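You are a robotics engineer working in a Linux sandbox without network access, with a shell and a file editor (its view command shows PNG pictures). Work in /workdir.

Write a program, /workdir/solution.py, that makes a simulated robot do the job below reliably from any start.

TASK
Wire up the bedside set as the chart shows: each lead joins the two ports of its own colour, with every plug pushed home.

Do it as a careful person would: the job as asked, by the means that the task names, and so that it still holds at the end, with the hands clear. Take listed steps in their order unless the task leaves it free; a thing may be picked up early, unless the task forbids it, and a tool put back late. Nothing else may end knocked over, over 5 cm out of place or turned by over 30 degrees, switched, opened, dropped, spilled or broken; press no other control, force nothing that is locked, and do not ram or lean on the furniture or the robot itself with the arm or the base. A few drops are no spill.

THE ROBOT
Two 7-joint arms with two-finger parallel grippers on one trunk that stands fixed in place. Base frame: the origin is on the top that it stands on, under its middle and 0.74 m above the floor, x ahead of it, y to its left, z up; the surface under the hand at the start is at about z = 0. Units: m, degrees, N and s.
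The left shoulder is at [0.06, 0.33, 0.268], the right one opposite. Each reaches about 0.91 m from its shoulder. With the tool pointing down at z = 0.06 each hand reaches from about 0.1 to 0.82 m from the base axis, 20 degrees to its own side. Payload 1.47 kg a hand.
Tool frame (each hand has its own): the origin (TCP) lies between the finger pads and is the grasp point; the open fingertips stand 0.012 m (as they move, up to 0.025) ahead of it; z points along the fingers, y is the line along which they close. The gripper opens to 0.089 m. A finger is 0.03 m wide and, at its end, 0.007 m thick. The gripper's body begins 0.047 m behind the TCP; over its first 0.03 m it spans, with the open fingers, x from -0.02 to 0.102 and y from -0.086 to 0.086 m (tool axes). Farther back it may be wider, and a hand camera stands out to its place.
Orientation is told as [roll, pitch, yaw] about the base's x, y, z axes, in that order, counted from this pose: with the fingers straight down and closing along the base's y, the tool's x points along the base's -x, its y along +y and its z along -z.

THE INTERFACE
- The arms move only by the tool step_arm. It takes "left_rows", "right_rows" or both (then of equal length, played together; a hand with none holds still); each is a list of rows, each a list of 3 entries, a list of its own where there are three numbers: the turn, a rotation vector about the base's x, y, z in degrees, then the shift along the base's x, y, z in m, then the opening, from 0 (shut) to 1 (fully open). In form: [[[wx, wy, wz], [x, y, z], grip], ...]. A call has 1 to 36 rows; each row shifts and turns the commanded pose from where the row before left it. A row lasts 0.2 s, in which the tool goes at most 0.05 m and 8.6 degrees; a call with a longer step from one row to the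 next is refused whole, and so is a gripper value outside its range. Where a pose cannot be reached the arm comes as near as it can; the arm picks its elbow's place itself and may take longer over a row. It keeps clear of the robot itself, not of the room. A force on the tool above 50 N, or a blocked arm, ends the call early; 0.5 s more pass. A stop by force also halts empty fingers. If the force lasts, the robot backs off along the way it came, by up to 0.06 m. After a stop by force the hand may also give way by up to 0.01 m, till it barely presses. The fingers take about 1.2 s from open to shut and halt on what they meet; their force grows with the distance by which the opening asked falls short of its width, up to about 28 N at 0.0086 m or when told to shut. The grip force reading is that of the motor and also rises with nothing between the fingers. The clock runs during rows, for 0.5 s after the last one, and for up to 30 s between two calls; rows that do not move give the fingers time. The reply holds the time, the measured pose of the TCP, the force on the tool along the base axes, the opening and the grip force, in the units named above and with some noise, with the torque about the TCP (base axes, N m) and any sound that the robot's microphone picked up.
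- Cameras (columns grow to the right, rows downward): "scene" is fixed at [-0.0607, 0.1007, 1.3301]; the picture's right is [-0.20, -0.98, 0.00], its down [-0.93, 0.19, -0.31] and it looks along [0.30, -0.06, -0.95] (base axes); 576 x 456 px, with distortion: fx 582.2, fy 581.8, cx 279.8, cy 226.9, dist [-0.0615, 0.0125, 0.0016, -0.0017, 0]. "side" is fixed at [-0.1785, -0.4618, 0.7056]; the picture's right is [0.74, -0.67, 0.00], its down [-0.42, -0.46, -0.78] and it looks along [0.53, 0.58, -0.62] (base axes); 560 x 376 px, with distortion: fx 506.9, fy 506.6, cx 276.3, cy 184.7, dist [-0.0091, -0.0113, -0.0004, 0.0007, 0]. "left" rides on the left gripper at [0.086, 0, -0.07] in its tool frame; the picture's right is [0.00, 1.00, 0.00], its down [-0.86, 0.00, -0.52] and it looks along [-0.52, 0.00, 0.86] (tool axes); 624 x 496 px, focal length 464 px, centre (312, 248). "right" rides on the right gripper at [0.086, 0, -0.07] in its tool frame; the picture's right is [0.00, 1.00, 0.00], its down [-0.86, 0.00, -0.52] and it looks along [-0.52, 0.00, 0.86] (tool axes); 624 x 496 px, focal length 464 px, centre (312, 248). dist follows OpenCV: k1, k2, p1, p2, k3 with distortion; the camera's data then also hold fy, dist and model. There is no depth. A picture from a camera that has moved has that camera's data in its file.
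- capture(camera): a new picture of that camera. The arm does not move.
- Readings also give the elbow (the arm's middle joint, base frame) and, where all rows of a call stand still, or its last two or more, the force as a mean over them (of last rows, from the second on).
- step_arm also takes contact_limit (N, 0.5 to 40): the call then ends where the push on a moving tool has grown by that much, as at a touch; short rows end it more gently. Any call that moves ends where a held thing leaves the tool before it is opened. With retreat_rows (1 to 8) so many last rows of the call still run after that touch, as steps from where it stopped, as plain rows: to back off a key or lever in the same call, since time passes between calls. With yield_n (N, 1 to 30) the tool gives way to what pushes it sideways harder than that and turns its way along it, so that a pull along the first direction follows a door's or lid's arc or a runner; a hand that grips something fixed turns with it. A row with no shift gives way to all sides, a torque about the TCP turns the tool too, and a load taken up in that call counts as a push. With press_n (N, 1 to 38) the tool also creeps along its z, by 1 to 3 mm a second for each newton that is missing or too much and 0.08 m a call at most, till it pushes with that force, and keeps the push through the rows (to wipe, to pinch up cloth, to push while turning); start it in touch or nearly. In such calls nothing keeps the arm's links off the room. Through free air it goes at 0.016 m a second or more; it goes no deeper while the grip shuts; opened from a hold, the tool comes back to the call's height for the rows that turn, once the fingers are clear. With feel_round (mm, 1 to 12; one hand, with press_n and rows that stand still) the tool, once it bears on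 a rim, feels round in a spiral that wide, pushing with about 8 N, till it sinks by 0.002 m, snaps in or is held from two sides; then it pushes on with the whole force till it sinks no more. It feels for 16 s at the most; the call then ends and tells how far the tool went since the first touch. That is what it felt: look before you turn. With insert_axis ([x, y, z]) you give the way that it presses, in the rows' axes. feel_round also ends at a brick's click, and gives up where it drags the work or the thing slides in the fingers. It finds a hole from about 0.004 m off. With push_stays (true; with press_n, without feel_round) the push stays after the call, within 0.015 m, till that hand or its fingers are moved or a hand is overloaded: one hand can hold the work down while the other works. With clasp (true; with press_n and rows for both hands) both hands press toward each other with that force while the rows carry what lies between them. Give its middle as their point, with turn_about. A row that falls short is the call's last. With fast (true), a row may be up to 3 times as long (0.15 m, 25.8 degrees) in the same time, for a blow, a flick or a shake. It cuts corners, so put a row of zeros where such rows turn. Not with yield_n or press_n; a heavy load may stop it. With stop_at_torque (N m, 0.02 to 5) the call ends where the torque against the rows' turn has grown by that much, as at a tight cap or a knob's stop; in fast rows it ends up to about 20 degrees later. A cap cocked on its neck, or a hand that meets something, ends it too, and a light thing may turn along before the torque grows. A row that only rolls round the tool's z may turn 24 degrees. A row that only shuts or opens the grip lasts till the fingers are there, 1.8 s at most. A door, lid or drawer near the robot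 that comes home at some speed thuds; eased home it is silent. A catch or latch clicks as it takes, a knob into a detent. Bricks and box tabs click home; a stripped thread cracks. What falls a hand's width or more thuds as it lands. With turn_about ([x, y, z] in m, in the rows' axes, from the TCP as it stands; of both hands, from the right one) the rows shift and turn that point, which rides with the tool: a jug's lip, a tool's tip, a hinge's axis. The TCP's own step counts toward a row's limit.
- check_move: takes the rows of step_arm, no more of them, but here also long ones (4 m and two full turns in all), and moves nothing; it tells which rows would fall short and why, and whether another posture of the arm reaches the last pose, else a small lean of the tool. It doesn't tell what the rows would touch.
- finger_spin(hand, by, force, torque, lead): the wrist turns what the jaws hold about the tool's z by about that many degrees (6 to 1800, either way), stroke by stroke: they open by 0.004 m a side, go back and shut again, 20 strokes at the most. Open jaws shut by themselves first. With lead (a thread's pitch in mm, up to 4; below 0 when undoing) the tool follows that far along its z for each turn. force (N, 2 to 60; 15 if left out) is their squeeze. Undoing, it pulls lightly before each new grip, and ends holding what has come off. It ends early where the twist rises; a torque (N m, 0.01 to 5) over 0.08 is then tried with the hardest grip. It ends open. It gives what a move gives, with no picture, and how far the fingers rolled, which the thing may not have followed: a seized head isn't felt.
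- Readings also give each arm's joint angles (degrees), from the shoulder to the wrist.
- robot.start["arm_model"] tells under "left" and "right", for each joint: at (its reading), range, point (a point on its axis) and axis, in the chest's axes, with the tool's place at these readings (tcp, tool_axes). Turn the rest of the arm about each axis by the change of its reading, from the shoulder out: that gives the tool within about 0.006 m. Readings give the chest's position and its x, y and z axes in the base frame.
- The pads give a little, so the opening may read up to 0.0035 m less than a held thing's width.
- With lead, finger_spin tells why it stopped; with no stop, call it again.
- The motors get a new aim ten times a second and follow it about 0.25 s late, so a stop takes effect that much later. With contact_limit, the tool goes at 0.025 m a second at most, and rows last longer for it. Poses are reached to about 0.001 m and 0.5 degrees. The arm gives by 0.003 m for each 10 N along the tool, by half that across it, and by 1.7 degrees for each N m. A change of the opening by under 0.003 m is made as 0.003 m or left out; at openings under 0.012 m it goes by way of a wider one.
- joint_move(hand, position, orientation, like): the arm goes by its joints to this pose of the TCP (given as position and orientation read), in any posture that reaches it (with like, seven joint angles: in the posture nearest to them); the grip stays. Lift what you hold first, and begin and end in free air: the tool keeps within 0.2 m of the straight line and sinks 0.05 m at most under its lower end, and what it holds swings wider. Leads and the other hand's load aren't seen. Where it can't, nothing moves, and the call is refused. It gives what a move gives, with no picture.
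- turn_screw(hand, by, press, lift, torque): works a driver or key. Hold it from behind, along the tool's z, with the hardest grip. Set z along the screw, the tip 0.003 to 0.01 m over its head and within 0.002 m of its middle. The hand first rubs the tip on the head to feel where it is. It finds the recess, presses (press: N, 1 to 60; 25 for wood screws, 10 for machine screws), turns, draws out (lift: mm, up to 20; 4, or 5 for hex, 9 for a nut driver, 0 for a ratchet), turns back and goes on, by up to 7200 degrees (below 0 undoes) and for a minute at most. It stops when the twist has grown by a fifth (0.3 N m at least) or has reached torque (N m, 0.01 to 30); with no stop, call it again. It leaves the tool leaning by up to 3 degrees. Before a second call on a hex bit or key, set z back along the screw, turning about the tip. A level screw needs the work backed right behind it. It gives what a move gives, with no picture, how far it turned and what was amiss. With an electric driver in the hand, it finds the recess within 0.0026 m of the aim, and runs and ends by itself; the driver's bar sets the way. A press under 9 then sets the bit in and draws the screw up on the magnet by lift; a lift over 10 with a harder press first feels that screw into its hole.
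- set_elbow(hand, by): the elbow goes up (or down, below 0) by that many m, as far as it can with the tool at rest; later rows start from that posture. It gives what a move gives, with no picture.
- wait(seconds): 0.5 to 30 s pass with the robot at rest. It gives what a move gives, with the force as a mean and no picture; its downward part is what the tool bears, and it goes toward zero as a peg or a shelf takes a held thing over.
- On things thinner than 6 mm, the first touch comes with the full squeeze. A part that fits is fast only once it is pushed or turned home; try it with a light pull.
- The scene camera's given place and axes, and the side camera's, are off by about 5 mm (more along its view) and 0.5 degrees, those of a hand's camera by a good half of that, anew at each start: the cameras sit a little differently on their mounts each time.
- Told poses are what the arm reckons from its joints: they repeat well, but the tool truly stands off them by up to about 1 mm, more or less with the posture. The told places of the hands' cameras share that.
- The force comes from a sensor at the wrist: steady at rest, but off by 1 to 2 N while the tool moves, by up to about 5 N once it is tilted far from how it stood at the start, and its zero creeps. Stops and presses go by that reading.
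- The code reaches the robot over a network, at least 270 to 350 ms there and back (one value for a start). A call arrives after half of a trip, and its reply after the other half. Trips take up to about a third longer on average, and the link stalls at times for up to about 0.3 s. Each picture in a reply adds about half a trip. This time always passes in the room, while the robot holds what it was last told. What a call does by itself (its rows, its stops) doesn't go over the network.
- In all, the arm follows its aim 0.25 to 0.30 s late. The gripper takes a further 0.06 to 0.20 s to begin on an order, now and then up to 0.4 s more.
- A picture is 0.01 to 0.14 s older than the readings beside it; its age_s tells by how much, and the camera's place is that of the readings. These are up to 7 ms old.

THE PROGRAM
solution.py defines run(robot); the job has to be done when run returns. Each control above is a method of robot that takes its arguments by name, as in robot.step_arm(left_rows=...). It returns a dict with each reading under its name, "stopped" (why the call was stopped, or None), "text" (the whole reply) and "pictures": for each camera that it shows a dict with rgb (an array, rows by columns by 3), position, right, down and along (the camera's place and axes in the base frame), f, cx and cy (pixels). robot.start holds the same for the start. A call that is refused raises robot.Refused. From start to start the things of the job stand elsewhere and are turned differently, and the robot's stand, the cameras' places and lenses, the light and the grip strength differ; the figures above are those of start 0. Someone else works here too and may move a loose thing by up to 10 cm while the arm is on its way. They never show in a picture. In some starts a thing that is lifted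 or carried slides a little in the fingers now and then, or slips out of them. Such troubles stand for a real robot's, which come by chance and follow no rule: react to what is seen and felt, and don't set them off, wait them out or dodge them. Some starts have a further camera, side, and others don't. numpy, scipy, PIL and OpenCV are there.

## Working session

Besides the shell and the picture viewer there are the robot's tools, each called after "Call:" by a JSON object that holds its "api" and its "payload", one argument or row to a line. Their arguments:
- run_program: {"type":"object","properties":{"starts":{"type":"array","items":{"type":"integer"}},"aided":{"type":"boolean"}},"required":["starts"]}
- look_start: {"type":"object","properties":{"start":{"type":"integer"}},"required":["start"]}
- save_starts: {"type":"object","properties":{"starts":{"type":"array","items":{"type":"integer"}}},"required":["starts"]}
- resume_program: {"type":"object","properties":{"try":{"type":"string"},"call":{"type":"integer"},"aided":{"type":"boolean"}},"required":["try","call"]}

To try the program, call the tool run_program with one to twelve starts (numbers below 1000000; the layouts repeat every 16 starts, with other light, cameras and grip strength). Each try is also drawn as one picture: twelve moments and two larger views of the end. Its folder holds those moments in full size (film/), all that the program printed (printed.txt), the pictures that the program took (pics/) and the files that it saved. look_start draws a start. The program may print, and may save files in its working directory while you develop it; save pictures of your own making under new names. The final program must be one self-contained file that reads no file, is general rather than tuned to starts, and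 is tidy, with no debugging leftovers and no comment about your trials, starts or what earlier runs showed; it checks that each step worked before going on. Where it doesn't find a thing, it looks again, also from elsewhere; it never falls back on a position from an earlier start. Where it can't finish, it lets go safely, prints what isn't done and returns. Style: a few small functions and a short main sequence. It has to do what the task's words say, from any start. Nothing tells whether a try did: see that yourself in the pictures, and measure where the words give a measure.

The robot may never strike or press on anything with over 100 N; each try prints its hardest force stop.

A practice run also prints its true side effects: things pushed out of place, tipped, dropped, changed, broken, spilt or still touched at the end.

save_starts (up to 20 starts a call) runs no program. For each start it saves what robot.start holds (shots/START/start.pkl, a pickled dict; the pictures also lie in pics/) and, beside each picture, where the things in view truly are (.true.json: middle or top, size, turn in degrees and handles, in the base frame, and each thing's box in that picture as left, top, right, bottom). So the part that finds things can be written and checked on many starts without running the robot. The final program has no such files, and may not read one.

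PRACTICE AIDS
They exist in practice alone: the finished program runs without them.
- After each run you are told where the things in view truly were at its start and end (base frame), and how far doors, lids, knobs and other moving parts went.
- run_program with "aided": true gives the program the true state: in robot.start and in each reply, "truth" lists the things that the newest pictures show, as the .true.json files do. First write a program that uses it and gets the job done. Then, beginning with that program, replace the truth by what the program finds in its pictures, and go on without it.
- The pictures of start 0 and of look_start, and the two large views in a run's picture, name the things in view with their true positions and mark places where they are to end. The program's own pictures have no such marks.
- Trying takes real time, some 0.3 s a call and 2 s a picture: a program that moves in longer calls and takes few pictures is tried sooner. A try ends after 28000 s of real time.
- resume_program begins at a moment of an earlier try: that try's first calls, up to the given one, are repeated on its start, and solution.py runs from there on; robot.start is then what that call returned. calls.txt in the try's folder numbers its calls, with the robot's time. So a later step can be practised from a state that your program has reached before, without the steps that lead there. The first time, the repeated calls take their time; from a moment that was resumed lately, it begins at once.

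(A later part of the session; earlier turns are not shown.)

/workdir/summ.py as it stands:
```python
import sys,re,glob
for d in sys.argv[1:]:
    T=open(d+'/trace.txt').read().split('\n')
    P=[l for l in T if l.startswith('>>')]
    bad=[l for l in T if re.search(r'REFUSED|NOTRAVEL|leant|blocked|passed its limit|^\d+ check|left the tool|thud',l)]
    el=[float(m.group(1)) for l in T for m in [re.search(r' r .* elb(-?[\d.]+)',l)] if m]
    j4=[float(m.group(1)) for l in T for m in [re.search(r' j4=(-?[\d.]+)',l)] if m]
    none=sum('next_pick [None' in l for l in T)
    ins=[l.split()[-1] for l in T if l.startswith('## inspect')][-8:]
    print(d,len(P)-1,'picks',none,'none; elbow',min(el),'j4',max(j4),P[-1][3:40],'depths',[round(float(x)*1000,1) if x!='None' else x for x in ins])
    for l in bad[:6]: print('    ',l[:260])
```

Call:
{"api": "run_program", "payload": {
  "starts": [96,98,99,103,106,107,111,97,100,101]
}}

```text
start 96: the program ran to its end; ended at 550 s after 283 calls; force stops 0; side effects: none; picture: runs/026_start96/film.png
truly, at the start (base frame, m): blue lead middle [0.189, 0.124, 0.002]; blue plug middle [0.268, 0.302, 0.007], turned -93.0 degrees; blue plug middle [0.33, -0.012, 0.007], turned -79.0 degrees; yellow lead middle [0.264, 0.165, 0.003]; yellow plug middle [0.351, 0.206, 0.007], turned -113.0 degrees; yellow plug middle [0.318, 0.086, 0.007], turned -97.0 degrees; green lead middle [0.309, -0.179, 0.003]; green plug middle [0.397, -0.143, 0.006], turned -115.0 degrees; green plug middle [0.363, -0.257, 0.006], turned -99.0 degrees; red lead middle [0.286, -0.194, 0.002]; red plug middle [0.381, -0.069, 0.006], turned -86.0 degrees; red plug middle [0.399, -0.304, 0.006], turned -72.0 degrees; cordless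 handset middle [0.503, 0.362, 0.078], turned -90.0 degrees; wiring chart middle [0.699, 0.023, 0.15], turned -99.0 degrees
truly, at the end (base frame, m): blue lead middle [0.299, 0.133, 0.014]; blue plug middle [0.415, 0.295, 0.036], turned -90.0 degrees; blue plug middle [0.415, -0.01, 0.036], turned -90.0 degrees; yellow lead middle [0.34, 0.101, 0.027]; yellow plug middle [0.415, 0.16, 0.036], turned -90.0 degrees; yellow plug middle [0.415, 0.04, 0.036], turned -90.0 degrees; green lead middle [0.34, -0.167, 0.031]; green plug middle [0.416, -0.11, 0.036], turned -90.0 degrees; green plug middle [0.416, -0.225, 0.036], turned -90.0 degrees; red lead middle [0.306, -0.165, 0.015]; red plug middle [0.414, -0.06, 0.036], turned -89.0 degrees; red plug middle [0.414, -0.28, 0.036], turned -90.0 degrees; cordless handset middle [0.503, 0.362, 0.078], turned -90.0 degrees
blue plug, left hand, carry: its port is empty
All eight plugs are home.

start 98: the program ran to its end; ended at 645 s after 335 calls; force stops 0; side effects: none; picture: runs/026_start98/film.png
truly, at the start (base frame, m): blue lead middle [0.261, 0.136, 0.002]; blue plug middle [0.374, 0.294, 0.007], turned -104.0 degrees; blue plug middle [0.372, -0.026, 0.007], turned -90.0 degrees; yellow lead middle [0.268, 0.137, 0.003]; yellow plug middle [0.357, 0.172, 0.007], turned -117.0 degrees; yellow plug middle [0.318, 0.055, 0.007], turned -101.0 degrees; green lead middle [0.305, -0.207, 0.003]; green plug middle [0.346, -0.122, 0.006], turned -73.0 degrees; green plug middle [0.397, -0.23, 0.006], turned -57.0 degrees; red lead middle [0.353, -0.277, 0.003]; red plug middle [0.463, -0.163, 0.006], turned -93.0 degrees; red plug middle [0.452, -0.399, 0.006], turned -79.0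 degrees; cordless handset middle [0.503, 0.362, 0.078], turned -90.0 degrees; wiring chart middle [0.664, -0.01, 0.15], turned -102.0 degrees
truly, at the end (base frame, m): blue lead middle [0.298, 0.136, 0.014]; blue plug middle [0.415, 0.295, 0.036], turned -90.0 degrees; blue plug middle [0.416, -0.01, 0.036], turned -90.0 degrees; yellow lead middle [0.34, 0.101, 0.026]; yellow plug middle [0.415, 0.16, 0.036], turned -90.0 degrees; yellow plug middle [0.416, 0.04, 0.036], turned -90.0 degrees; green lead middle [0.342, -0.168, 0.02]; green plug middle [0.416, -0.11, 0.036], turned -91.0 degrees; green plug middle [0.416, -0.225, 0.036], turned -90.0 degrees; red lead middle [0.321, -0.161, 0.017]; red plug middle [0.414, -0.06, 0.035], turned -90.0 degrees; red plug middle [0.414, -0.28, 0.036], turned -89.0 degrees; cordless handset middle [0.503, 0.362, 0.078], turned -90.0 degrees
red plug, right hand, drag: its port is empty
red plug, right hand, no hold: its port is empty
red plug, right hand, insert: its port is loose
red plug pushed again: its port is home
red plug, right hand, carry: its port is empty
All eight plugs are home.

start 99: the program ran to its end; ended at 506 s after 261 calls; force stops 0; side effects: none; picture: runs/026_start99/film.png
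truly, at the start (base frame, m): blue lead middle [0.215, 0.2, 0.002]; blue plug middle [0.378, 0.307, 0.007], turned -126.0 degrees; blue plug middle [0.259, 0.009, 0.007], turned -112.0 degrees; yellow lead middle [0.253, 0.16, 0.003]; yellow plug middle [0.347, 0.177, 0.007], turned -128.0 degrees; yellow plug middle [0.286, 0.07, 0.007], turned -112.0 degrees; green lead middle [0.285, -0.168, 0.003]; green plug middle [0.371, -0.128, 0.006], turned -112.0 degrees; green plug middle [0.342, -0.243, 0.006], turned -96.0 degrees; red lead middle [0.232, -0.155, 0.002]; red plug middle [0.352, -0.053, 0.006], turned -98.0 degrees; red plug middle [0.319, -0.286, 0.006], turned -84.0 degrees; wiring chart middle [0.657, 0.056, 0.15], turned -94.0 degrees; cordless handset middle [0.503, 0.362, 0.078], turned -90.0 degrees
truly, at the end (base frame, m): blue lead middle [0.298, 0.136, 0.014]; blue plug middle [0.416, 0.295, 0.036], turned -90.0 degrees; blue plug middle [0.416, -0.01, 0.036], turned -90.0 degrees; yellow lead middle [0.34, 0.1, 0.026]; yellow plug middle [0.416, 0.16, 0.036], turned -90.0 degrees; yellow plug middle [0.415, 0.04, 0.036], turned -90.0 degrees; green lead middle [0.34, -0.169, 0.026]; green plug middle [0.416, -0.11, 0.036], turned -90.0 degrees; green plug middle [0.416, -0.225, 0.036], turned -90.0 degrees; red lead middle [0.306, -0.162, 0.015]; red plug middle [0.414, -0.06, 0.036], turned -90.0 degrees; red plug middle [0.414, -0.28, 0.036], turned -90.0 degrees; cordless handset middle [0.503, 0.362, 0.078], turned -90.0 degrees
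All eight plugs are home.

start 103: the program ran to its end; ended at 546 s after 283 calls; force stops 0; side effects: none; picture: runs/026_start103/film.png
truly, at the start (base frame, m): blue lead middle [0.146, 0.062, 0.002]; blue plug middle [0.201, 0.248, 0.007], turned -86.0 degrees; blue plug middle [0.302, -0.056, 0.007], turned -72.0 degrees; yellow lead middle [0.233, 0.102, 0.003]; yellow plug middle [0.319, 0.144, 0.007], turned -112.0 degrees; yellow plug middle [0.289, 0.024, 0.007], turned -96.0 degrees; green lead middle [0.209, -0.247, 0.005]; green plug middle [0.24, -0.16, 0.007], turned -67.0 degrees; green plug middle [0.305, -0.259, 0.006], turned -53.0 degrees; red lead middle [0.211, -0.23, 0.004]; red plug middle [0.307, -0.1, 0.006], turned -81.0 degrees; red plug middle [0.321, -0.335, 0.006], turned -65.0 degrees; wiring chart middle [0.641, 0.014, 0.15], turned -82.0 degrees; cordless handset middle [0.453, 0.312, 0.078], turned -90.0 degrees
truly, at the end (base frame, m): blue lead middle [0.248, 0.085, 0.014]; blue plug middle [0.366, 0.245, 0.036], turned -90.0 degrees; blue plug middle [0.366, -0.06, 0.036], turned -90.0 degrees; yellow lead middle [0.29, 0.05, 0.026]; yellow plug middle [0.366, 0.11, 0.036], turned -90.0 degrees; yellow plug middle [0.366, -0.01, 0.036], turned -90.0 degrees; green lead middle [0.29, -0.222, 0.026]; green plug middle [0.366, -0.16, 0.036], turned -90.0 degrees; green plug middle [0.366, -0.275, 0.036], turned -90.0 degrees; red lead middle [0.266, -0.19, 0.017]; red plug middle [0.364, -0.11, 0.035], turned -91.0 degrees; red plug middle [0.364, -0.33, 0.036], turned -90.0 degrees; cordless handset middle [0.453, 0.312, 0.078], turned -90.0 degrees
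blue plug, left hand, carry: its port is empty
All eight plugs are home.

start 106: the program ran to its end; ended at 520 s after 262 calls; force stops 0; side effects: none; picture: runs/026_start106/film.png
truly, at the start (base frame, m): blue lead middle [0.211, 0.273, 0.002]; blue plug middle [0.347, 0.412, 0.007], turned -113.0 degrees; blue plug middle [0.295, 0.096, 0.007], turned -99.0 degrees; yellow lead middle [0.311, 0.273, 0.003]; yellow plug middle [0.405, 0.291, 0.007], turned -127.0 degrees; yellow plug middle [0.345, 0.183, 0.007], turned -111.0 degrees; green lead middle [0.243, -0.119, 0.003]; green plug middle [0.269, -0.029, 0.006], turned -63.0 degrees; green plug middle [0.337, -0.126, 0.006], turned -47.0 degrees; red lead middle [0.215, -0.113, 0.002]; red plug middle [0.282, 0.03, 0.006], turned -74.0 degrees; red plug middle [0.348, -0.196, 0.006], turned -60.0 degrees; wiring chart middle [0.634, 0.109, 0.15], turned -95.0 degrees; cordless handset middle [0.503, 0.462, 0.078], turned -90.0 degrees
truly, at the end (base frame, m): blue lead middle [0.298, 0.236, 0.014]; blue plug middle [0.416, 0.395, 0.036], turned -90.0 degrees; blue plug middle [0.416, 0.09, 0.036], turned -90.0 degrees; yellow lead middle [0.34, 0.2, 0.026]; yellow plug middle [0.416, 0.26, 0.036], turned -90.0 degrees; yellow plug middle [0.416, 0.14, 0.036], turned -90.0 degrees; green lead middle [0.34, -0.069, 0.026]; green plug middle [0.416, -0.01, 0.036], turned -90.0 degrees; green plug middle [0.416, -0.125, 0.036], turned -90.0 degrees; red lead middle [0.307, -0.063, 0.015]; red plug middle [0.414, 0.04, 0.036], turned -90.0 degrees; red plug middle [0.414, -0.18, 0.036], turned -90.0 degrees; cordless handset middle [0.503, 0.462, 0.078], turned -90.0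 degrees
All eight plugs are home.

start 107: the program ran to its end; ended at 749 s after 370 calls; force stops 0; side effects: none; picture: runs/026_start107/film.png
truly, at the start (base frame, m): blue lead middle [0.187, 0.239, 0.003]; blue plug middle [0.296, 0.402, 0.007], turned -103.0 degrees; blue plug middle [0.299, 0.07, 0.008], turned -96.0 degrees; yellow lead middle [0.264, 0.253, 0.003]; yellow plug middle [0.346, 0.303, 0.007], turned -107.0 degrees; yellow plug middle [0.327, 0.181, 0.007], turned -91.0 degrees; green lead middle [0.251, -0.06, 0.004]; green plug middle [0.337, -0.022, 0.006], turned -113.0 degrees; green plug middle [0.306, -0.136, 0.006], turned -97.0 degrees; red lead middle [0.286, -0.021, 0.002]; red plug middle [0.373, 0.111, 0.006], turned -82.0 degrees; red plug middle [0.406, -0.122, 0.006], turned -68.0 degrees; wiring chart middle [0.624, 0.205, 0.15], turned -97.0 degrees; cordless handset middle [0.503, 0.462, 0.078], turned -90.0 degrees
truly, at the end (base frame, m): blue lead middle [0.298, 0.234, 0.014]; blue plug middle [0.415, 0.395, 0.036], turned -90.0 degrees; blue plug middle [0.415, 0.09, 0.037], turned -90.0 degrees; yellow lead middle [0.34, 0.201, 0.026]; yellow plug middle [0.415, 0.26, 0.036], turned -90.0 degrees; yellow plug middle [0.415, 0.14, 0.036], turned -90.0 degrees; green lead middle [0.34, -0.067, 0.031]; green plug middle [0.416, -0.01, 0.036], turned -90.0 degrees; green plug middle [0.416, -0.125, 0.036], turned -90.0 degrees; red lead middle [0.306, -0.065, 0.015]; red plug middle [0.414, 0.04, 0.036], turned -90.0 degrees; red plug middle [0.414, -0.18, 0.036], turned -90.0 degrees; cordless handset middle [0.503, 0.462, 0.078], turned -90.0 degrees
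red plug, right hand, carry: its port is empty
red plug, right hand, drag: its port is empty
red plug, left hand, carry: its port is empty
blue plug, left hand, carry: its port is empty
red plug, left hand, drag: its port is empty
All eight plugs are home.

start 111: the program ran to its end; ended at 732 s after 362 calls; force stops 0; side effects: none; picture: runs/026_start111/film.png
truly, at the start (base frame, m): blue lead middle [0.188, 0.158, 0.002]; blue plug middle [0.341, 0.278, 0.007], turned -121.0 degrees; blue plug middle [0.247, -0.028, 0.007], turned -107.0 degrees; yellow lead middle [0.286, 0.135, 0.003]; yellow plug middle [0.369, 0.183, 0.007], turned -108.0 degrees; yellow plug middle [0.347, 0.061, 0.007], turned -92.0 degrees; green lead middle [0.296, -0.197, 0.004]; green plug middle [0.352, -0.139, 0.006], turned -93.0 degrees; green plug middle [0.38, -0.21, 0.006], turned -52.0 degrees; red lead middle [0.305, -0.267, 0.002]; red plug middle [0.404, -0.142, 0.006], turned -82.0 degrees; red plug middle [0.417, -0.378, 0.006], turned -74.0 degrees; cordless handset middle [0.503, 0.362, 0.078], turned -90.0 degrees; wiring chart middle [0.671, 0.023, 0.15], turned -91.0 degrees
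truly, at the end (base frame, m): blue lead middle [0.298, 0.136, 0.013]; blue plug middle [0.415, 0.295, 0.036], turned -90.0 degrees; blue plug middle [0.415, -0.01, 0.036], turned -90.0 degrees; yellow lead middle [0.34, 0.101, 0.026]; yellow plug middle [0.415, 0.16, 0.036], turned -90.0 degrees; yellow plug middle [0.416, 0.04, 0.036], turned -90.0 degrees; green lead middle [0.341, -0.162, 0.031]; green plug middle [0.416, -0.11, 0.036], turned -90.0 degrees; green plug middle [0.416, -0.225, 0.036], turned -90.0 degrees; red lead middle [0.351, -0.169, 0.044]; red plug middle [0.413, -0.06, 0.037], turned -88.0 degrees; red plug middle [0.414, -0.28, 0.035], turned -91.0 degrees; cordless handset middle [0.503, 0.362, 0.078], turned -90.0 degrees
red plug, right hand, carry: its port is empty
green plug, right hand, drag: its port is empty
green plug, right hand, no hold: its port is empty
green plug pushed again: its port is home
All eight plugs are home.

start 97: the program ran to its end; ended at 803 s after 401 calls; force stops 0; side effects: none; picture: runs/026_start97/film.png
truly, at the start (base frame, m): blue lead middle [0.215, 0.133, 0.002]; blue plug middle [0.302, 0.307, 0.007], turned -96.0 degrees; blue plug middle [0.348, -0.01, 0.007], turned -82.0 degrees; yellow lead middle [0.287, 0.162, 0.003]; yellow plug middle [0.382, 0.176, 0.007], turned -130.0 degrees; yellow plug middle [0.317, 0.071, 0.007], turned -114.0 degrees; green lead middle [0.247, -0.224, 0.004]; green plug middle [0.279, -0.138, 0.006], turned -66.0 degrees; green plug middle [0.338, -0.226, 0.006], turned -44.0 degrees; red lead middle [0.29, -0.243, 0.002]; red plug middle [0.413, -0.145, 0.006], turned -101.0 degrees; red plug middle [0.373, -0.377, 0.006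], turned -86.0 degrees; cordless handset middle [0.503, 0.362, 0.078], turned -90.0 degrees; wiring chart middle [0.679, -0.052, 0.15], turned -81.0 degrees
truly, at the end (base frame, m): blue lead middle [0.299, 0.133, 0.014]; blue plug middle [0.415, 0.295, 0.036], turned -90.0 degrees; blue plug middle [0.415, -0.01, 0.036], turned -90.0 degrees; yellow lead middle [0.34, 0.101, 0.028]; yellow plug middle [0.415, 0.16, 0.036], turned -90.0 degrees; yellow plug middle [0.415, 0.04, 0.037], turned -90.0 degrees; green lead middle [0.34, -0.169, 0.029]; green plug middle [0.416, -0.11, 0.036], turned -89.0 degrees; green plug middle [0.416, -0.225, 0.036], turned -90.0 degrees; red lead middle [0.306, -0.165, 0.015]; red plug middle [0.414, -0.06, 0.036], turned -89.0 degrees; red plug middle [0.414, -0.28, 0.036], turned -90.0 degrees; cordless handset middle [0.503, 0.362, 0.078], turned -90.0 degrees
blue plug, right hand, insert: its port is empty
red plug, right hand, carry: its port is empty
red plug, left hand, carry: its port is empty
blue plug, left hand, carry: its port is empty
green plug, left hand, no hold: its port is empty
green plug, right hand, drag: its port is empty
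All eight plugs are home.

start 100: the program ran to its end; ended at 506 s after 266 calls; force stops 0; side effects: none; picture: runs/026_start100/film.png
truly, at the start (base frame, m): blue lead middle [0.278, 0.169, 0.002]; blue plug middle [0.398, 0.322, 0.007], turned -107.0 degrees; blue plug middle [0.381, 0.003, 0.007], turned -93.0 degrees; yellow lead middle [0.306, 0.106, 0.003]; yellow plug middle [0.386, 0.158, 0.007], turned -105.0 degrees; yellow plug middle [0.371, 0.035, 0.007], turned -89.0 degrees; green lead middle [0.254, -0.182, 0.003]; green plug middle [0.332, -0.13, 0.006], turned -103.0 degrees; green plug middle [0.322, -0.248, 0.006], turned -88.0 degrees; red lead middle [0.272, -0.176, 0.004]; red plug middle [0.402, -0.097, 0.006], turned -108.0 degrees; red plug middle [0.342, -0.324, 0.006], turned -100.0 degrees; wiring chart middle [0.649, 0.142, 0.15], turned -93.0 degrees; cordless handset middle [0.503, 0.362, 0.078], turned -90.0 degrees
truly, at the end (base frame, m): blue lead middle [0.298, 0.136, 0.014]; blue plug middle [0.415, 0.295, 0.036], turned -90.0 degrees; blue plug middle [0.416, -0.01, 0.036], turned -90.0 degrees; yellow lead middle [0.34, 0.101, 0.027]; yellow plug middle [0.415, 0.16, 0.036], turned -90.0 degrees; yellow plug middle [0.415, 0.04, 0.036], turned -90.0 degrees; green lead middle [0.34, -0.169, 0.026]; green plug middle [0.416, -0.11, 0.036], turned -90.0 degrees; green plug middle [0.416, -0.225, 0.036], turned -90.0 degrees; red lead middle [0.306, -0.166, 0.015]; red plug middle [0.414, -0.06, 0.036], turned -89.0 degrees; red plug middle [0.414, -0.28, 0.035], turned -89.0 degrees; cordless handset middle [0.503, 0.362, 0.078], turned -90.0 degrees
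All eight plugs are home.

start 101: the program ran to its end; ended at 508 s after 261 calls; force stops 0; side effects: none; picture: runs/026_start101/film.png
truly, at the start (base frame, m): blue lead middle [0.245, 0.166, 0.002]; blue plug middle [0.367, 0.318, 0.007], turned -108.0 degrees; blue plug middle [0.346, -0.002, 0.007], turned -94.0 degrees; yellow lead middle [0.248, 0.155, 0.003]; yellow plug middle [0.338, 0.189, 0.007], turned -117.0 degrees; yellow plug middle [0.297, 0.073, 0.007], turned -101.0 degrees; green lead middle [0.264, -0.132, 0.003]; green plug middle [0.352, -0.11, 0.006], turned -125.0 degrees; green plug middle [0.309, -0.218, 0.006], turned -109.0 degrees; red lead middle [0.275, -0.185, 0.002]; red plug middle [0.355, -0.05, 0.006], turned -76.0 degrees; red plug middle [0.404, -0.28, 0.006], turned -69.0 degrees; wiring chart middle [0.632, -0.003, 0.15], turned -94.0 degrees; cordless handset middle [0.503, 0.362, 0.078], turned -90.0 degrees
truly, at the end (base frame, m): blue lead middle [0.298, 0.136, 0.014]; blue plug middle [0.415, 0.295, 0.036], turned -90.0 degrees; blue plug middle [0.416, -0.01, 0.036], turned -90.0 degrees; yellow lead middle [0.34, 0.101, 0.027]; yellow plug middle [0.415, 0.16, 0.036], turned -90.0 degrees; yellow plug middle [0.415, 0.04, 0.036], turned -90.0 degrees; green lead middle [0.339, -0.168, 0.033]; green plug middle [0.416, -0.11, 0.036], turned -90.0 degrees; green plug middle [0.416, -0.225, 0.036], turned -90.0 degrees; red lead middle [0.306, -0.165, 0.014]; red plug middle [0.414, -0.06, 0.035], turned -90.0 degrees; red plug middle [0.414, -0.28, 0.036], turned -90.0 degrees; cordless handset middle [0.503, 0.362, 0.078], turned -90.0 degrees
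All eight plugs are home.
```

```bash
cd /workdir && python3 summ.py runs/026_*; grep -n '^##\|^>>' runs/026_start111/trace.txt | grep -v 'lying_plugs\|shift' | cut -c1-220
```

```text
runs/026_start100 8 picks 0 none; elbow -0.432 j4 177.0 All eight plugs are home. depths [0.6, 1.6, 2.1, 2.9, 2.4, 3.4, 2.6, 0.3]
runs/026_start101 8 picks 0 none; elbow -0.402 j4 175.0 All eight plugs are home. depths [1.0, 1.9, 1.6, 0.9, 1.1, 0.9, 1.5, 1.5]
runs/026_start103 9 picks 0 none; elbow -0.476 j4 179.0 All eight plugs are home. depths [1.1, 0.9, 1.0, 0.9, 1.5, 1.6, 1.6, 1.0]
runs/026_start106 8 picks 0 none; elbow -0.383 j4 172.0 All eight plugs are home. depths [1.3, 0.8, -0.4, -0.9, 0.5, 0.9, 1.3, 0.9]
     ## NOTRAVEL right [0.3355,-0.2009,0.16]
runs/026_start107 13 picks 0 none; elbow -0.355 j4 177.0 All eight plugs are home. depths [0.8, 1.9, 1.9, 1.6, 1.0, 1.4, 0.6, 0.9]
     146 t=293 r step_ lift<work_on [0.3854,-0.1302,0.0637] [0.1,-8.,22.7] F[-0.1,0.,-0.3] w0.0 elb-0.308 j4=154 j7=-168  ['stopped in row 2 (right hand): the held thing left the tool; the commanded pose is now the measured one']
runs/026_start111 12 picks 0 none; elbow -0.452 j4 177.0 All eight plugs are home. depths [0.4, 0.5, -0.6, 0.3, -0.2, 0.8, 1.3, 1.0]
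runs/026_start96 9 picks 0 none; elbow -0.396 j4 178.0 All eight plugs are home. depths [1.1, 1.6, 2.0, 1.8, 1.6, 1.8, 0.8, 1.5]
runs/026_start97 14 picks 0 none; elbow -0.454 j4 176.0 All eight plugs are home. depths [1.6, 1.5, 1.4, 1.3, 1.4, 1.0, 1.4, 1.8]
     153 t=300 r step_ push_home<work_on [0.4006,-0.0096,0.0567] [0.,-7.7,0.3] F[0.5,0.3,0.3] w0.0 elb-0.251 j4=134 j7=-124  ['stopped in row 5 (right hand): the held thing left the tool; the commanded pose is now the measured one']
runs/026_start98 12 picks 0 none; elbow -0.436 j4 173.0 All eight plugs are home. depths [1.3, 1.5, -0.1, -0.7, -0.2, -0.6, 0.9, 2.0]
runs/026_start99 8 picks 0 none; elbow -0.46 j4 177.0 All eight plugs are home. depths [0.4, 0.6, 1.9, 3.1, 3.4, 2.6, 1.6, 1.6]
13:## find_ports [Port(red [0.4287,-0.0599,0.0359] 0.0) Port(red [0.4282,-0.2803,0.036] 0.0) Port(yellow [0.4279,0.1606,0.0364] 0.0) Port(yellow [0.4285,0.0404,0.0361] 0.0) Port(green [0.4287,-0.11,0.0358] 0.0) Port(gree
20:## next_pick [Plug(yellow [0.3674,0.1839] h-19 m0.74 c28 v0 ->0.16) Grasp(left insert [0.3608,0.1861] h-19 sk0 le-8 cost0.1 end[0.4041,0.1606] h0)]
23:## aim_again Grasp(left insert [0.3614,0.1851] h-18 sk0 le-8 cost0.1 end[0.4041,0.1606] h0)
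31:## take True
35:## inhand yellow 0.0004
37:## bring_to_port True
45:## inspect 0.0014
46:>> yellow plug, left hand, insert: its port is home
53:## next_pick [Plug(red [0.4171,-0.3774] h17 m0.69 c28 v0 ->-0.28) Grasp(right carry [0.4019,-0.3821] h17 sk-8 le-8 cost2.1 end[0.3343,-0.2804] h0)]
56:## aim_again Grasp(right carry [0.4017,-0.3819] h17 sk-8 le-8 cost2.1 end[0.3343,-0.2804] h0)
64:## take True
72:>> red plug, right hand, carry: its port is empty
79:## next_pick [Plug(yellow [0.3468,0.0585] h14 m0.76 c23 v0 ->0.04) Grasp(left insert [0.34,0.0568] h14 sk0 le-8 cost0.2 end[0.4047,0.0404] h0)]
82:## aim_again Grasp(left insert [0.3405,0.057] h13 sk0 le-8 cost0.2 end[0.4047,0.0404] h0)
90:## take True
94:## inhand yellow 0.0005
96:## bring_to_port True
104:## inspect 0.0006
105:>> yellow plug, left hand, insert: its port is home
111:## next_pick [Plug(green [0.3773,-0.2109] h33 m0.69 c28 v0 ->-0.23) Grasp(right insert [0.3714,-0.2147] h33 sk-16 le-8 cost0.6 end[0.4043,-0.2253] h0)]
114:## aim_again Grasp(right insert [0.3715,-0.2145] h31 sk-16 le-8 cost0.6 end[0.4043,-0.2253] h0)
122:## take True
126:## inhand green 0.0029
128:## bring_to_port True
136:## inspect 0.0004
137:>> green plug, right hand, insert: its port is home
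143:## next_pick [Plug(red [0.4037,-0.1444] h-2 m0.66 c28 v0 ->-0.06) Grasp(right insert [0.3967,-0.1441] h-2 sk0 le-8 cost0.1 end[0.4048,-0.0599] h0)]
146:## aim_again Grasp(right insert [0.3963,-0.1437] h-3 sk0 le-8 cost0.1 end[0.4048,-0.0599] h0)
154:## take True
158:## inhand red 0.001
160:## bring_to_port True
168:## inspect -0.0005
169:>> red plug, right hand, insert: its port is home
175:## next_pick [Plug(red [0.3482,-0.277] h37 m0.71 c28 v0 ->-0.28) Grasp(right insert [0.3426,-0.2812] h37 sk0 le-8 cost0.0 end[0.4043,-0.2804] h0)]
178:## aim_again Grasp(right insert [0.3427,-0.2805] h37 sk0 le-8 cost0.0 end[0.4043,-0.2804] h0)
186:## take True
190:## inhand red -0.0007
192:## bring_to_port True
200:## inspect -0.0002
201:>> red plug, right hand, insert: its port is home
206:## next_pick [Plug(blue [0.338,0.2807] h-31 m0.73 c28 v0 ->0.30) Grasp(left insert [0.332,0.2843] h-31 sk0 le-8 cost0.0 end[0.404,0.296] h0)]
209:## aim_again Grasp(left insert [0.3333,0.2815] h-31 sk0 le-8 cost0.0 end[0.404,0.296] h0)
217:## take True
221:## inhand blue 0.0014
223:## bring_to_port True
231:## inspect 0.0013
232:>> blue plug, left hand, insert: its port is home
237:## next_pick [Plug(blue [0.2455,-0.027] h-17 m0.80 c17 v0 ->-0.01) Grasp(right insert [0.2388,-0.0249] h-17 sk0 le-8 cost0.5 end[0.4046,-0.0098] h0)]
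240:## aim_again Grasp(right insert [0.2392,-0.0262] h-17 sk0 le-8 cost0.5 end[0.4046,-0.0098] h0)
248:## take True
252:## inhand blue -0.0004
254:## bring_to_port True
262:## inspect -0.0001
263:>> blue plug, right hand, insert: its port is home
267:## next_pick [Plug(green [0.3372,-0.0525] h40 m0.69 c13 v0 ->-0.11) Grasp(right drag [0.294,-0.1142] h77 sk0 le0 cost6.8 end[0.2711,-0.1302] h37)]
270:## aim_again Grasp(right drag [0.2875,-0.1215] h71 sk0 le0 cost3.6 end[0.2729,-0.1495] h36)
278:## take True
294:>> green plug, right hand, drag: its port is empty
298:## next_pick [Plug(green [0.2746,-0.0978] h59 m0.68 c28 v0 ->-0.11) Grasp(right drag [0.3014,-0.22] h169 sk0 le0 cost7.7 end[0.3367,-0.2495] h139)]
301:## aim_again Grasp(right drag [0.2407,-0.2004] h100 sk0 le0 cost5.3 end[0.2449,-0.2329] h70)
307:## take False
312:>> green plug, right hand, no hold: its port is empty
318:## next_pick [Plug(green [0.2755,-0.0974] h58 m0.81 c28 v0 ->-0.11) Grasp(right insert [0.2718,-0.1034] h58 sk-8 le-8 cost8.8 end[0.4048,-0.11] h0)]
320:## aim_again Grasp(right insert [0.2716,-0.1028] h59 sk-16 le-8 cost9.1 end[0.4048,-0.11] h0)
328:## take True
332:## inhand green 0.0001
334:## bring_to_port True
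342:## inspect -0.001
343:>> green plug, right hand, insert: its port is home
345:## inspect 0.0004
347:## inspect -0.0006
349:## inspect -0.0009
351:## inspect 0.0003
353:## inspect -0.0001
356:## inspect 0.0005
358:## inspect 0.001
360:## inspect 0.001
363:## inspect -0.0009
374:## inspect 0.0005
375:>> green plug pushed again: its port is home
377:## inspect 0.0004
379:## inspect 0.0005
381:## inspect -0.0006
383:## inspect 0.0003
385:## inspect -0.0002
388:## inspect 0.0008
390:## inspect 0.0013
392:## inspect 0.001
394:>> All eight plugs are home.
```

View /workdir/runs/026_start111/film.png

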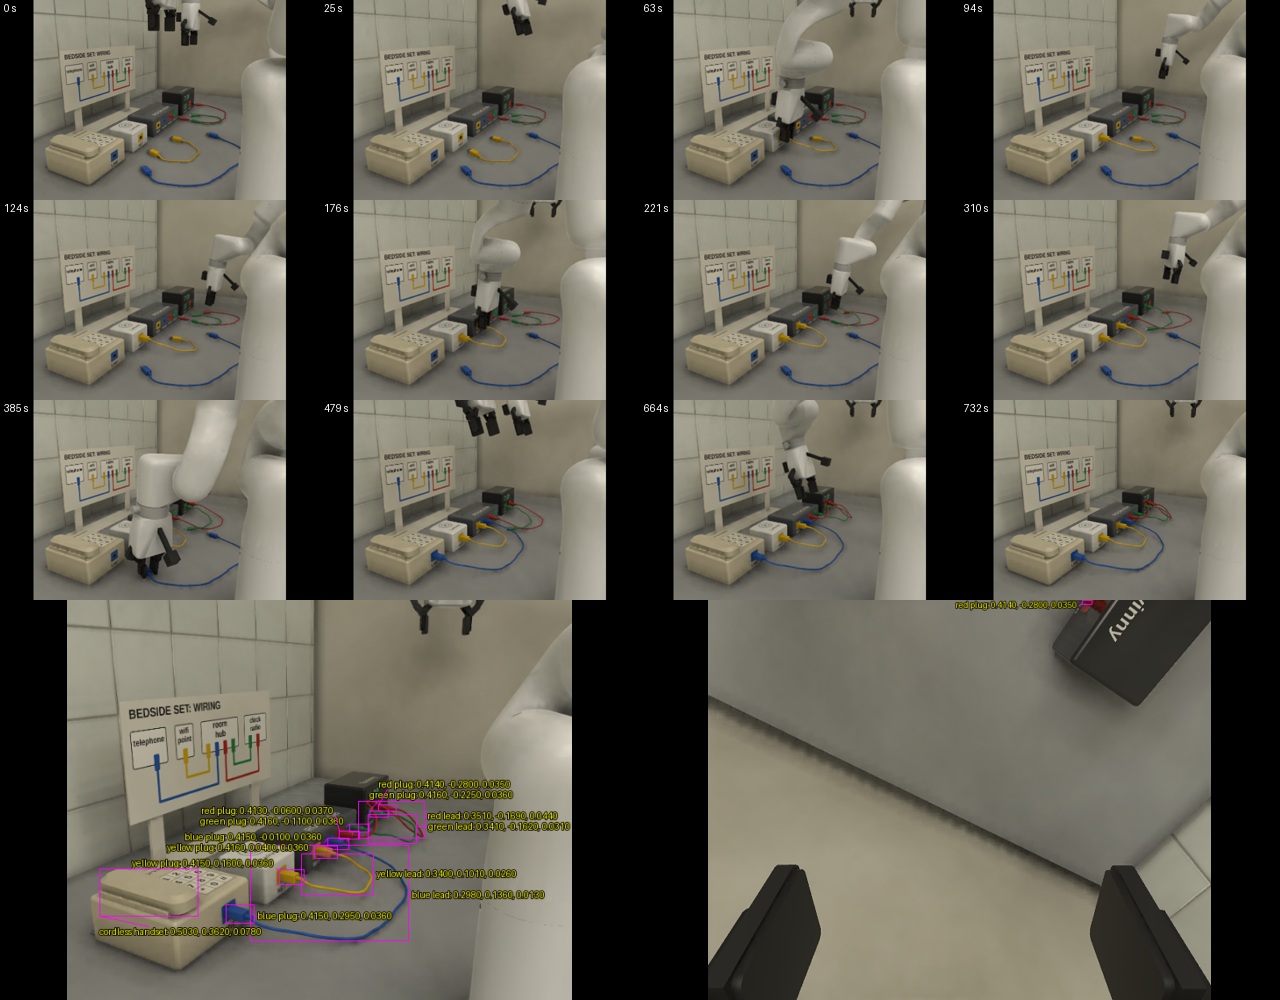

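```bash
cd /workdir && sed -n 358,376p runs/026_start111/trace.txt | cut -c1-330; echo; grep -n 'loose' runs/026_start98/trace.txt; awk '/insert: its port is loose/{print NR}' runs/026_start98/trace.txt | while read n; do sed -n "$((n-22)),$((n+16))p" runs/026_start98/trace.txt | cut -c1-420; done
```

```text
## inspect 0.001
329 t=670 l joint inspect<all_home [0.393,0.2951,0.16] [-0.1,17.7,0.1] F[-0.2,-0.2,0.6] w0.0888 elb0.395 j4=134 j7=-164 dq2 
## inspect 0.001
331 t=673 l joint park<inspect [0.3303,0.4255,0.4402] [0.,0.,60.] F[0.,0.,0.3] w0.0888 elb0.300 j4=111 j7=-138 dq3 
332 t=677 r joint inspect<push_again [0.3937,-0.2251,0.16] [0.2,18.1,-0.1] F[-0.3,0.6,-0.3] w0.0885 elb-0.359 j4=131 j7=-161 dq3 
## inspect -0.0009
334 t=680 r step_ grip<push_again [0.3929,-0.2255,0.1598] [0.2,18.1,-0.1] F[-0.3,1.,-0.3] w0.0213 elb-0.360 j4=132 j7=-161  
335 t=682 r joint push_again<wire_up [0.4026,-0.226,0.1602] [0.,-8.1,0.1] F[-0.4,0.3,-0.1] w0.0213 elb-0.348 j4=153 j7=-160 dq2 
336 t=687 r step_ push_again<wire_up [0.4024,-0.2256,0.0576] [0.,-8.1,0.1] F[-0.1,0.5,-0.2] w0.0213 elb-0.321 j4=158 j7=-156  
337 t=689 r step_ grip<push_again [0.4023,-0.2249,0.0573] [0.1,-8.1,0.3] F[-0.5,2.9,-0.1] w0.012 elb-0.321 j4=158 j7=-157  
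338 t=693 r step_ press_on<push_again [0.4069,-0.2242,0.0563] [-0.9,-2.5,-0.5] F[-20.3,0.6,1.1] w0.012 elb-0.317 j4=153 j7=-159  
339 t=695 r step_ grip<withdraw [0.4068,-0.2243,0.0562] [-0.9,-2.6,-0.5] F[-0.4,0.7,-0.1] w0.0216 elb-0.317 j4=153 j7=-159  
340 t=696 r step_ withdraw<push_again [0.4109,-0.2241,0.0689] [-0.7,-3.9,-0.4] F[-0.8,0.4,0.3] w0.0216 elb-0.320 j4=153 j7=-159  ["stopped in row 1 (right hand): the force on the tool changed by as much as was asked; the commanded pose now lies on the row's line, as far along as the tool got"]
341 t=701 r step_ withdraw<push_again [0.4008,-0.2237,0.1608] [-0.7,-3.9,-0.4] F[-0.2,0.4,-0.2] w0.0216 elb-0.344 j4=149 j7=-160  
342 t=703 r step_ grip<withdraw [0.4009,-0.2238,0.1606] [-0.7,-3.9,-0.4] F[-0.2,0.6,-0.3] w0.0885 elb-0.344 j4=149 j7=-160  
343 t=705 r joint inspect<push_again [0.3934,-0.225,0.1602] [0.,17.8,0.] F[0.,0.8,-0.2] w0.0885 elb-0.361 j4=132 j7=-161 dq3 
## inspect 0.0005
>> green plug pushed again: its port is home
345 t=707 r joint inspect<all_home [0.3929,-0.2813,0.1601] [0.2,17.8,0.] F[-0.4,0.7,0.2] w0.0885 elb-0.394 j4=134 j7=-163 dq3 

189:>> red plug, right hand, insert: its port is loose
149 t=274 r step_ grip<take [0.3467,-0.0753,0.0283] [0.,-8.1,-5.5] F[0.3,0.1,0.1] w0.0125 elb-0.277 j4=151 j7=-113  
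## take True
150 t=277 r step_ lift<work_on [0.3413,-0.0755,0.0771] [0.,-8.1,-5.5] F[0.6,0.1,-0.1] w0.012 elb-0.305 j4=151 j7=-120  
151 t=278 r step_ bring_to_port<work_on [0.3415,-0.0754,0.0772] [0.,-8.1,-5.5] F[0.4,0.1,-0.2] w0.012 elb-0.305 j4=151 j7=-120  
152 t=280 r step_ bring_to_port<work_on [0.3663,-0.0594,0.0772] [-0.1,-8.,0.2] F[0.2,0.1,0.1] w0.012 elb-0.292 j4=146 j7=-127  
## inhand red 0.0023
154 t=282 r step_ bring_to_port<work_on [0.3878,-0.0597,0.0551] [-0.1,-8.,0.2] F[0.4,0.1,0.] w0.012 elb-0.276 j4=143 j7=-127  
## bring_to_port True
155 t=284 r step_ push_home<work_on [0.3958,-0.0596,0.0549] [-0.1,-8.,0.2] F[-0.3,-0.1,-0.2] w0.012 elb-0.274 j4=142 j7=-128  ["stopped in row 5 (right hand): the force on the tool changed by as much as was asked; the commanded pose now lies on the row's line, as far along as the tool got"]
156 t=290 r step_ push_home<work_on [0.402,-0.0597,0.0596] [-0.7,-6.6,0.9] F[-0.4,0.4,-0.1] w0.0115 elb-0.274 j4=140 j7=-131  ['the right tool went since the first touch: [0.0059, -0.0003, 0.0056]', 'stopped in row 10 (right hand): it sank and bears again, or is held from two sides; the commanded pose is now the measured one']
157 t=294 r step_ press_on<push_home [0.4047,-0.06,0.0621] [-1.1,-0.4,1.7] F[-19.6,-0.1,0.8] w0.0115 elb-0.271 j4=135 j7=-140  
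158 t=296 r step_ take_back<work_on [0.4041,-0.06,0.0617] [-0.4,-2.,1.2] F[-0.5,0.6,-0.4] w0.0115 elb-0.273 j4=137 j7=-138  ["stopped in row 6 (right hand): the force on the tool changed by as much as was asked; the commanded pose now lies on the row's line, as far along as the tool got"]
159 t=297 r step_ take_back<work_on [0.404,-0.06,0.0617] [-0.4,-2.,1.2] F[-0.4,0.3,-0.4] w0.0115 elb-0.273 j4=137 j7=-138  ["stopped in row 1 (right hand): the force on the tool changed by as much as was asked; the commanded pose now lies on the row's line, as far along as the tool got"]
160 t=298 r step_ lay_down<take_back [0.4039,-0.06,0.0617] [-0.4,-2.,1.2] F[-0.1,0.2,-0.1] w0.0115 elb-0.273 j4=137 j7=-138  ["stopped in row 1 (right hand): the force on the tool changed by as much as was asked; the commanded pose now lies on the row's line, as far along as the tool got"]
161 t=299 r step_ lay_down<take_back [0.404,-0.06,0.0617] [-0.4,-1.9,1.2] F[-0.3,0.4,0.1] w0.0115 elb-0.273 j4=137 j7=-138  ["stopped in row 1 (right hand): the force on the tool changed by as much as was asked; the commanded pose now lies on the row's line, as far along as the tool got"]
162 t=300 r step_ lay_down<take_back [0.4039,-0.06,0.0617] [-0.4,-2.,1.2] F[-0.3,0.2,0.3] w0.0115 elb-0.273 j4=137 j7=-138  ["stopped in row 2 (right hand): the force on the tool changed by as much as was asked; the commanded pose now lies on the row's line, as far along as the tool got"]
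163 t=302 r step_ grip<withdraw [0.4039,-0.06,0.0617] [-0.4,-1.8,1.2] F[0.5,0.3,0.] w0.0215 elb-0.273 j4=136 j7=-138  
164 t=304 r step_ withdraw<work_on [0.4001,-0.0605,0.1013] [-0.4,-1.9,1.2] F[0.4,0.2,-0.1] w0.0215 elb-0.287 j4=136 j7=-140  
165 t=307 r step_ withdraw<work_on [0.3911,-0.0605,0.1602] [-0.4,-1.9,1.2] F[0.4,0.1,-0.2] w0.0215 elb-0.307 j4=134 j7=-141  
166 t=309 r step_ grip<withdraw [0.3911,-0.0606,0.1598] [-0.4,-1.8,1.2] F[0.4,0.3,-0.1] w0.0887 elb-0.306 j4=134 j7=-141  
167 t=311 r joint inspect<work_on [0.3953,-0.0598,0.1598] [0.,18.2,0.] F[0.3,0.3,-0.1] w0.0887 elb-0.275 j4=117 j7=-152 dq3 
## inspect -0.0062
>> red plug, right hand, insert: its port is loose
169 t=312 r joint inspect<push_again [0.3952,-0.0596,0.1599] [0.,18.1,0.] F[0.5,0.2,-0.1] w0.0887 elb-0.275 j4=117 j7=-152 dq3 
## inspect -0.0061
171 t=315 r step_ grip<push_again [0.3952,-0.0596,0.1598] [0.,18.1,0.] F[0.5,0.2,-0.1] w0.0213 elb-0.275 j4=117 j7=-152  
172 t=316 r joint push_again<wire_up [0.3989,-0.0598,0.16] [0.1,-8.,0.3] F[0.3,0.2,0.] w0.0213 elb-0.315 j4=137 j7=-135 dq4 
173 t=321 r step_ push_again<wire_up [0.3983,-0.0594,0.0547] [0.1,-7.9,0.3] F[0.4,0.3,0.2] w0.0213 elb-0.270 j4=142 j7=-130  
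174 t=323 r step_ grip<push_again [0.3991,-0.0599,0.0543] [0.,-7.9,0.2] F[0.5,-1.5,-0.1] w0.0115 elb-0.270 j4=142 j7=-130  
175 t=327 r step_ press_on<push_again [0.4061,-0.0603,0.0558] [0.,-4.,0.9] F[-21.6,-0.2,0.5] w0.0115 elb-0.268 j4=138 j7=-138  ['heard: snap']
176 t=328 r step_ grip<withdraw [0.4059,-0.0602,0.056] [0.,-4.,0.9] F[0.2,0.2,0.] w0.0215 elb-0.268 j4=138 j7=-137  
177 t=330 r step_ withdraw<push_again [0.411,-0.0608,0.0699] [0.6,-4.8,0.3] F[-0.3,-0.1,0.4] w0.0215 elb-0.274 j4=138 j7=-138  ["stopped in row 1 (right hand): the force on the tool changed by as much as was asked; the commanded pose now lies on the row's line, as far along as the tool got"]
178 t=335 r step_ withdraw<push_again [0.4008,-0.0614,0.1599] [0.6,-4.9,0.4] F[0.3,0.2,-0.1] w0.0215 elb-0.310 j4=135 j7=-139  
179 t=337 r step_ grip<withdraw [0.4009,-0.0614,0.1595] [0.6,-4.9,0.3] F[0.4,0.2,-0.1] w0.0887 elb-0.310 j4=135 j7=-139  
180 t=338 r joint inspect<push_again [0.3952,-0.0592,0.1599] [0.,17.9,0.2] F[0.5,0.2,-0.2] w0.0887 elb-0.277 j4=117 j7=-151 dq7 
## inspect -0.0004
>> red plug pushed again: its port is home
182 t=340 r joint look_over<wire_up [0.3377,-0.162,0.3607] [0.2,17.7,0.1] F[0.4,0.6,0.3] w0.0887 elb-0.351 j4=110 j7=-153 dq0 
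183 t=342 l joint look_over<wire_up [0.3363,0.1773,0.3602] [0.1,17.8,-0.1] F[-0.7,0.3,-0.2] w0.0887 elb0.352 j4=111 j7=-155 dq0 
```

```bash
cd /workdir && awk '/left the tool/{print NR}' runs/026_start97/trace.txt | while read n; do sed -n "$((n-10)),$((n+20))p" runs/026_start97/trace.txt | cut -c1-420; done; grep -n '^## next\|^>>\|^## take' runs/026_start97/trace.txt | cut -c1-200
```

```text
145 t=286 r step_ take<work_on [0.3379,-0.0109,0.0281] [-0.1,-8.2,8.3] F[0.2,0.2,0.4] w0.0248 elb-0.250 j4=144 j7=-122  
146 t=288 r step_ grip<take [0.3379,-0.0108,0.028] [-0.1,-8.2,8.3] F[0.2,0.3,0.2] w0.016 elb-0.250 j4=144 j7=-122  
## take True
147 t=291 r step_ lift<work_on [0.3326,-0.0113,0.0769] [-0.1,-8.2,8.3] F[0.3,0.2,0.] w0.016 elb-0.280 j4=144 j7=-126  
148 t=292 r step_ bring_to_port<work_on [0.3326,-0.0114,0.0766] [-0.1,-8.2,8.3] F[0.2,0.2,-0.1] w0.016 elb-0.280 j4=144 j7=-126  
149 t=294 r step_ bring_to_port<work_on [0.3635,-0.0096,0.0767] [0.,-7.7,0.2] F[0.3,0.3,0.1] w0.016 elb-0.269 j4=139 j7=-122  
## inhand blue -0.0009
151 t=296 r step_ bring_to_port<work_on [0.3817,-0.0099,0.0565] [0.,-7.7,0.2] F[0.3,0.3,0.] w0.016 elb-0.255 j4=137 j7=-122  
## bring_to_port True
152 t=299 r step_ push_home<work_on [0.3938,-0.0093,0.057] [0.,-7.8,0.3] F[0.,0.3,0.7] w0.016 elb-0.252 j4=135 j7=-123  ["stopped in row 5 (right hand): the force on the tool changed by as much as was asked; the commanded pose now lies on the row's line, as far along as the tool got"]
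153 t=300 r step_ push_home<work_on [0.4006,-0.0096,0.0567] [0.,-7.7,0.3] F[0.5,0.3,0.3] w0.0 elb-0.251 j4=134 j7=-124  ['stopped in row 5 (right hand): the held thing left the tool; the commanded pose is now the measured one']
154 t=304 r step_ press_on<push_home [0.4122,-0.009,0.0574] [-0.5,-3.1,0.7] F[-20.5,-0.5,2.2] w0.0 elb-0.248 j4=129 j7=-131  
155 t=307 r step_ take_back<work_on [0.3857,-0.0103,0.0621] [0.2,-4.6,0.1] F[0.3,0.5,0.2] w0.0 elb-0.257 j4=134 j7=-127  
156 t=308 r step_ take_back<work_on [0.3855,-0.0105,0.0764] [0.2,-4.6,0.] F[0.1,0.3,0.1] w0.0 elb-0.263 j4=134 j7=-128  
157 t=311 r step_ lay_down<take_back [0.3403,-0.0099,0.0772] [-0.2,-8.1,0.2] F[0.2,0.3,0.3] w0.0 elb-0.276 j4=142 j7=-118  
158 t=313 r step_ grip<withdraw [0.3404,-0.01,0.0771] [-0.2,-8.1,0.1] F[0.2,0.3,0.2] w0.0248 elb-0.276 j4=142 j7=-118  
159 t=315 r step_ withdraw<work_on [0.3377,-0.0096,0.1165] [-0.2,-8.1,0.1] F[0.3,0.3,0.1] w0.0248 elb-0.295 j4=141 j7=-121  
160 t=318 r step_ withdraw<work_on [0.3274,-0.0097,0.1599] [-0.2,-8.1,0.2] F[0.3,0.4,0.2] w0.0248 elb-0.316 j4=139 j7=-123  
161 t=320 r step_ grip<withdraw [0.3274,-0.0097,0.1597] [-0.2,-8.1,0.1] F[0.3,0.4,0.2] w0.0888 elb-0.316 j4=139 j7=-123  
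162 t=322 r joint inspect<work_on [0.3926,-0.0095,0.16] [-0.2,17.9,-0.2] F[0.4,0.7,0.] w0.0888 elb-0.253 j4=110 j7=-147 dq2 
## inspect None
>> blue plug, right hand, insert: its port is empty
164 t=324 r joint look_over<wire_up [0.3378,-0.1628,0.3603] [0.2,17.8,0.2] F[0.1,0.8,0.1] w0.0888 elb-0.354 j4=110 j7=-153 dq3 
165 t=327 l joint look_over<wire_up [0.3369,0.178,0.3604] [0.,18.1,0.1] F[-0.3,0.3,0.1] w0.0888 elb0.352 j4=111 j7=-155 dq0 
## lying_plugs [Plug(red [0.4144,-0.1463] h-9 m0.70 c28 v0 ->-0.06)]
## lying_plugs [Plug(green [0.2759,-0.1273] h15 m0.69 c28 v0 ->-0.11)]
## lying_plugs [Plug(blue [0.4003,-0.0071] h2 m0.81 c28 v0 ->-0.01) Plug(blue [0.2994,0.3076] h-5 m0.72 c28 v0 ->0.30)]
## next_pick [Plug(blue [0.4003,-0.0071] h2 m0.81 c28 v0 ->-0.01) Grasp(left insert [0.3933,-0.0074] h2 sk0 le-8 cost0.2 end[0.4038,-0.0095] h0)]
168 t=333 r joint park<work_on [0.3294,-0.4103,0.4401] [0.,-0.2,-60.1] F[0.1,0.6,0.3] w0.0888 elb-0.304 j4=112 j7=-135 dq3 
169 t=335 l joint aim_again<work_on [0.3872,-0.007,0.1599] [0.2,-8.1,1.8] F[-0.4,0.3,-0.3] w0.0888 elb0.286 j4=128 j7=-124 dq7 
## aim_again Grasp(left insert [0.3939,-0.0078] h4 sk0 le-8 cost0.2 end[0.4038,-0.0095] h0)
20:## next_pick [Plug(yellow [0.3807,0.1773] h-39 m0.76 c28 v0 ->0.16) Grasp(right insert [0.3753,0.1818] h-39 sk0 le-8 cost0.4 end[0.4032,0.1603] h0)]
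31:## take True
47:>> yellow plug, right hand, insert: its port is home
54:## next_pick [Plug(yellow [0.3275,0.045] h-9 m0.76 c21 v0 ->0.04) Grasp(left insert [0.3206,0.0461] h-9 sk0 le-8 cost0.2 end[0.4037,0.0404] h0)]
65:## take True
80:>> yellow plug, left hand, insert: its port is home
86:## next_pick [Plug(red [0.3743,-0.3786] h5 m0.70 c28 v0 ->-0.28) Grasp(right insert [0.3673,-0.3793] h5 sk0 le-8 cost0.0 end[0.4044,-0.28] h0)]
97:## take True
112:>> red plug, right hand, insert: its port is home
118:## next_pick [Plug(green [0.3389,-0.2299] h48 m0.70 c28 v0 ->-0.22) Grasp(right insert [0.3342,-0.2351] h48 sk-24 le-8 cost0.8 end[0.4048,-0.225] h0)]
129:## take True
144:>> green plug, right hand, insert: its port is home
150:## next_pick [Plug(blue [0.3458,-0.0098] h9 m0.78 c28 v0 ->-0.01) Grasp(right insert [0.3389,-0.0109] h9 sk0 le-8 cost0.2 end[0.4038,-0.0095] h0)]
161:## take True
180:>> blue plug, right hand, insert: its port is empty
186:## next_pick [Plug(blue [0.4003,-0.0071] h2 m0.81 c28 v0 ->-0.01) Grasp(left insert [0.3933,-0.0074] h2 sk0 le-8 cost0.2 end[0.4038,-0.0095] h0)]
197:## take True
213:>> blue plug, left hand, insert: its port is home
219:## next_pick [Plug(red [0.4147,-0.1466] h-9 m0.70 c28 v1 ->-0.06) Grasp(right carry [0.3989,-0.1441] h-9 sk0 le-8 cost2.0 end[0.3341,-0.0598] h0)]
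230:## take True
238:>> red plug, right hand, carry: its port is empty
244:## next_pick [Plug(red [0.3553,-0.0605] h1 m0.68 c28 v1 ->-0.06) Grasp(left carry [0.3483,-0.0606] h1 sk0 le0 cost1.4 end[0.346,-0.0598] h0)]
255:## take True
263:>> red plug, left hand, carry: its port is empty
269:## next_pick [Plug(red [0.3556,-0.0589] h1 m0.68 c28 v0 ->-0.06) Grasp(right insert [0.3486,-0.059] h1 sk0 le-8 cost0.2 end[0.4041,-0.0596] h0)]
280:## take True
295:>> red plug, right hand, insert: its port is home
300:## next_pick [Plug(blue [0.2998,0.307] h-5 m0.74 c28 v0 ->0.30) Grasp(left carry [0.2928,0.3077] h-5 sk0 le0 cost1.3 end[0.3348,0.295] h0)]
311:## take True
319:>> blue plug, left hand, carry: its port is empty
324:## next_pick [Plug(blue [0.342,0.2949] h-3 m0.73 c28 v0 ->0.30) Grasp(left insert [0.335,0.2953] h-3 sk0 le-8 cost0.0 end[0.403,0.2953] h0)]
335:## take True
350:>> blue plug, left hand, insert: its port is home
354:## next_pick [Plug(green [0.261,-0.0804] h64 m0.65 c28 v0 ->-0.11) Grasp(left drag [0.243,-0.1106] h65 sk0 le0 cost5.9 end[0.1888,-0.2578] h2)]
363:## take False
368:>> green plug, left hand, no hold: its port is empty
374:## next_pick [Plug(green [0.2606,-0.0794] h65 m0.80 c28 v0 ->-0.11) Grasp(right drag [0.2426,-0.1096] h62 sk0 le0 cost7.0 end[0.2822,-0.1859] h30)]
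384:## take True
392:>> green plug, right hand, drag: its port is empty
396:## next_pick [Plug(green [0.2869,-0.1797] h44 m0.68 c28 v0 ->-0.11) Grasp(right carry [0.2926,-0.1741] h44 sk-8 le0 cost1.8 end[0.3514,-0.1099] h0)]
407:## take True
422:>> green plug, right hand, insert: its port is home
441:>> All eight plugs are home.
```

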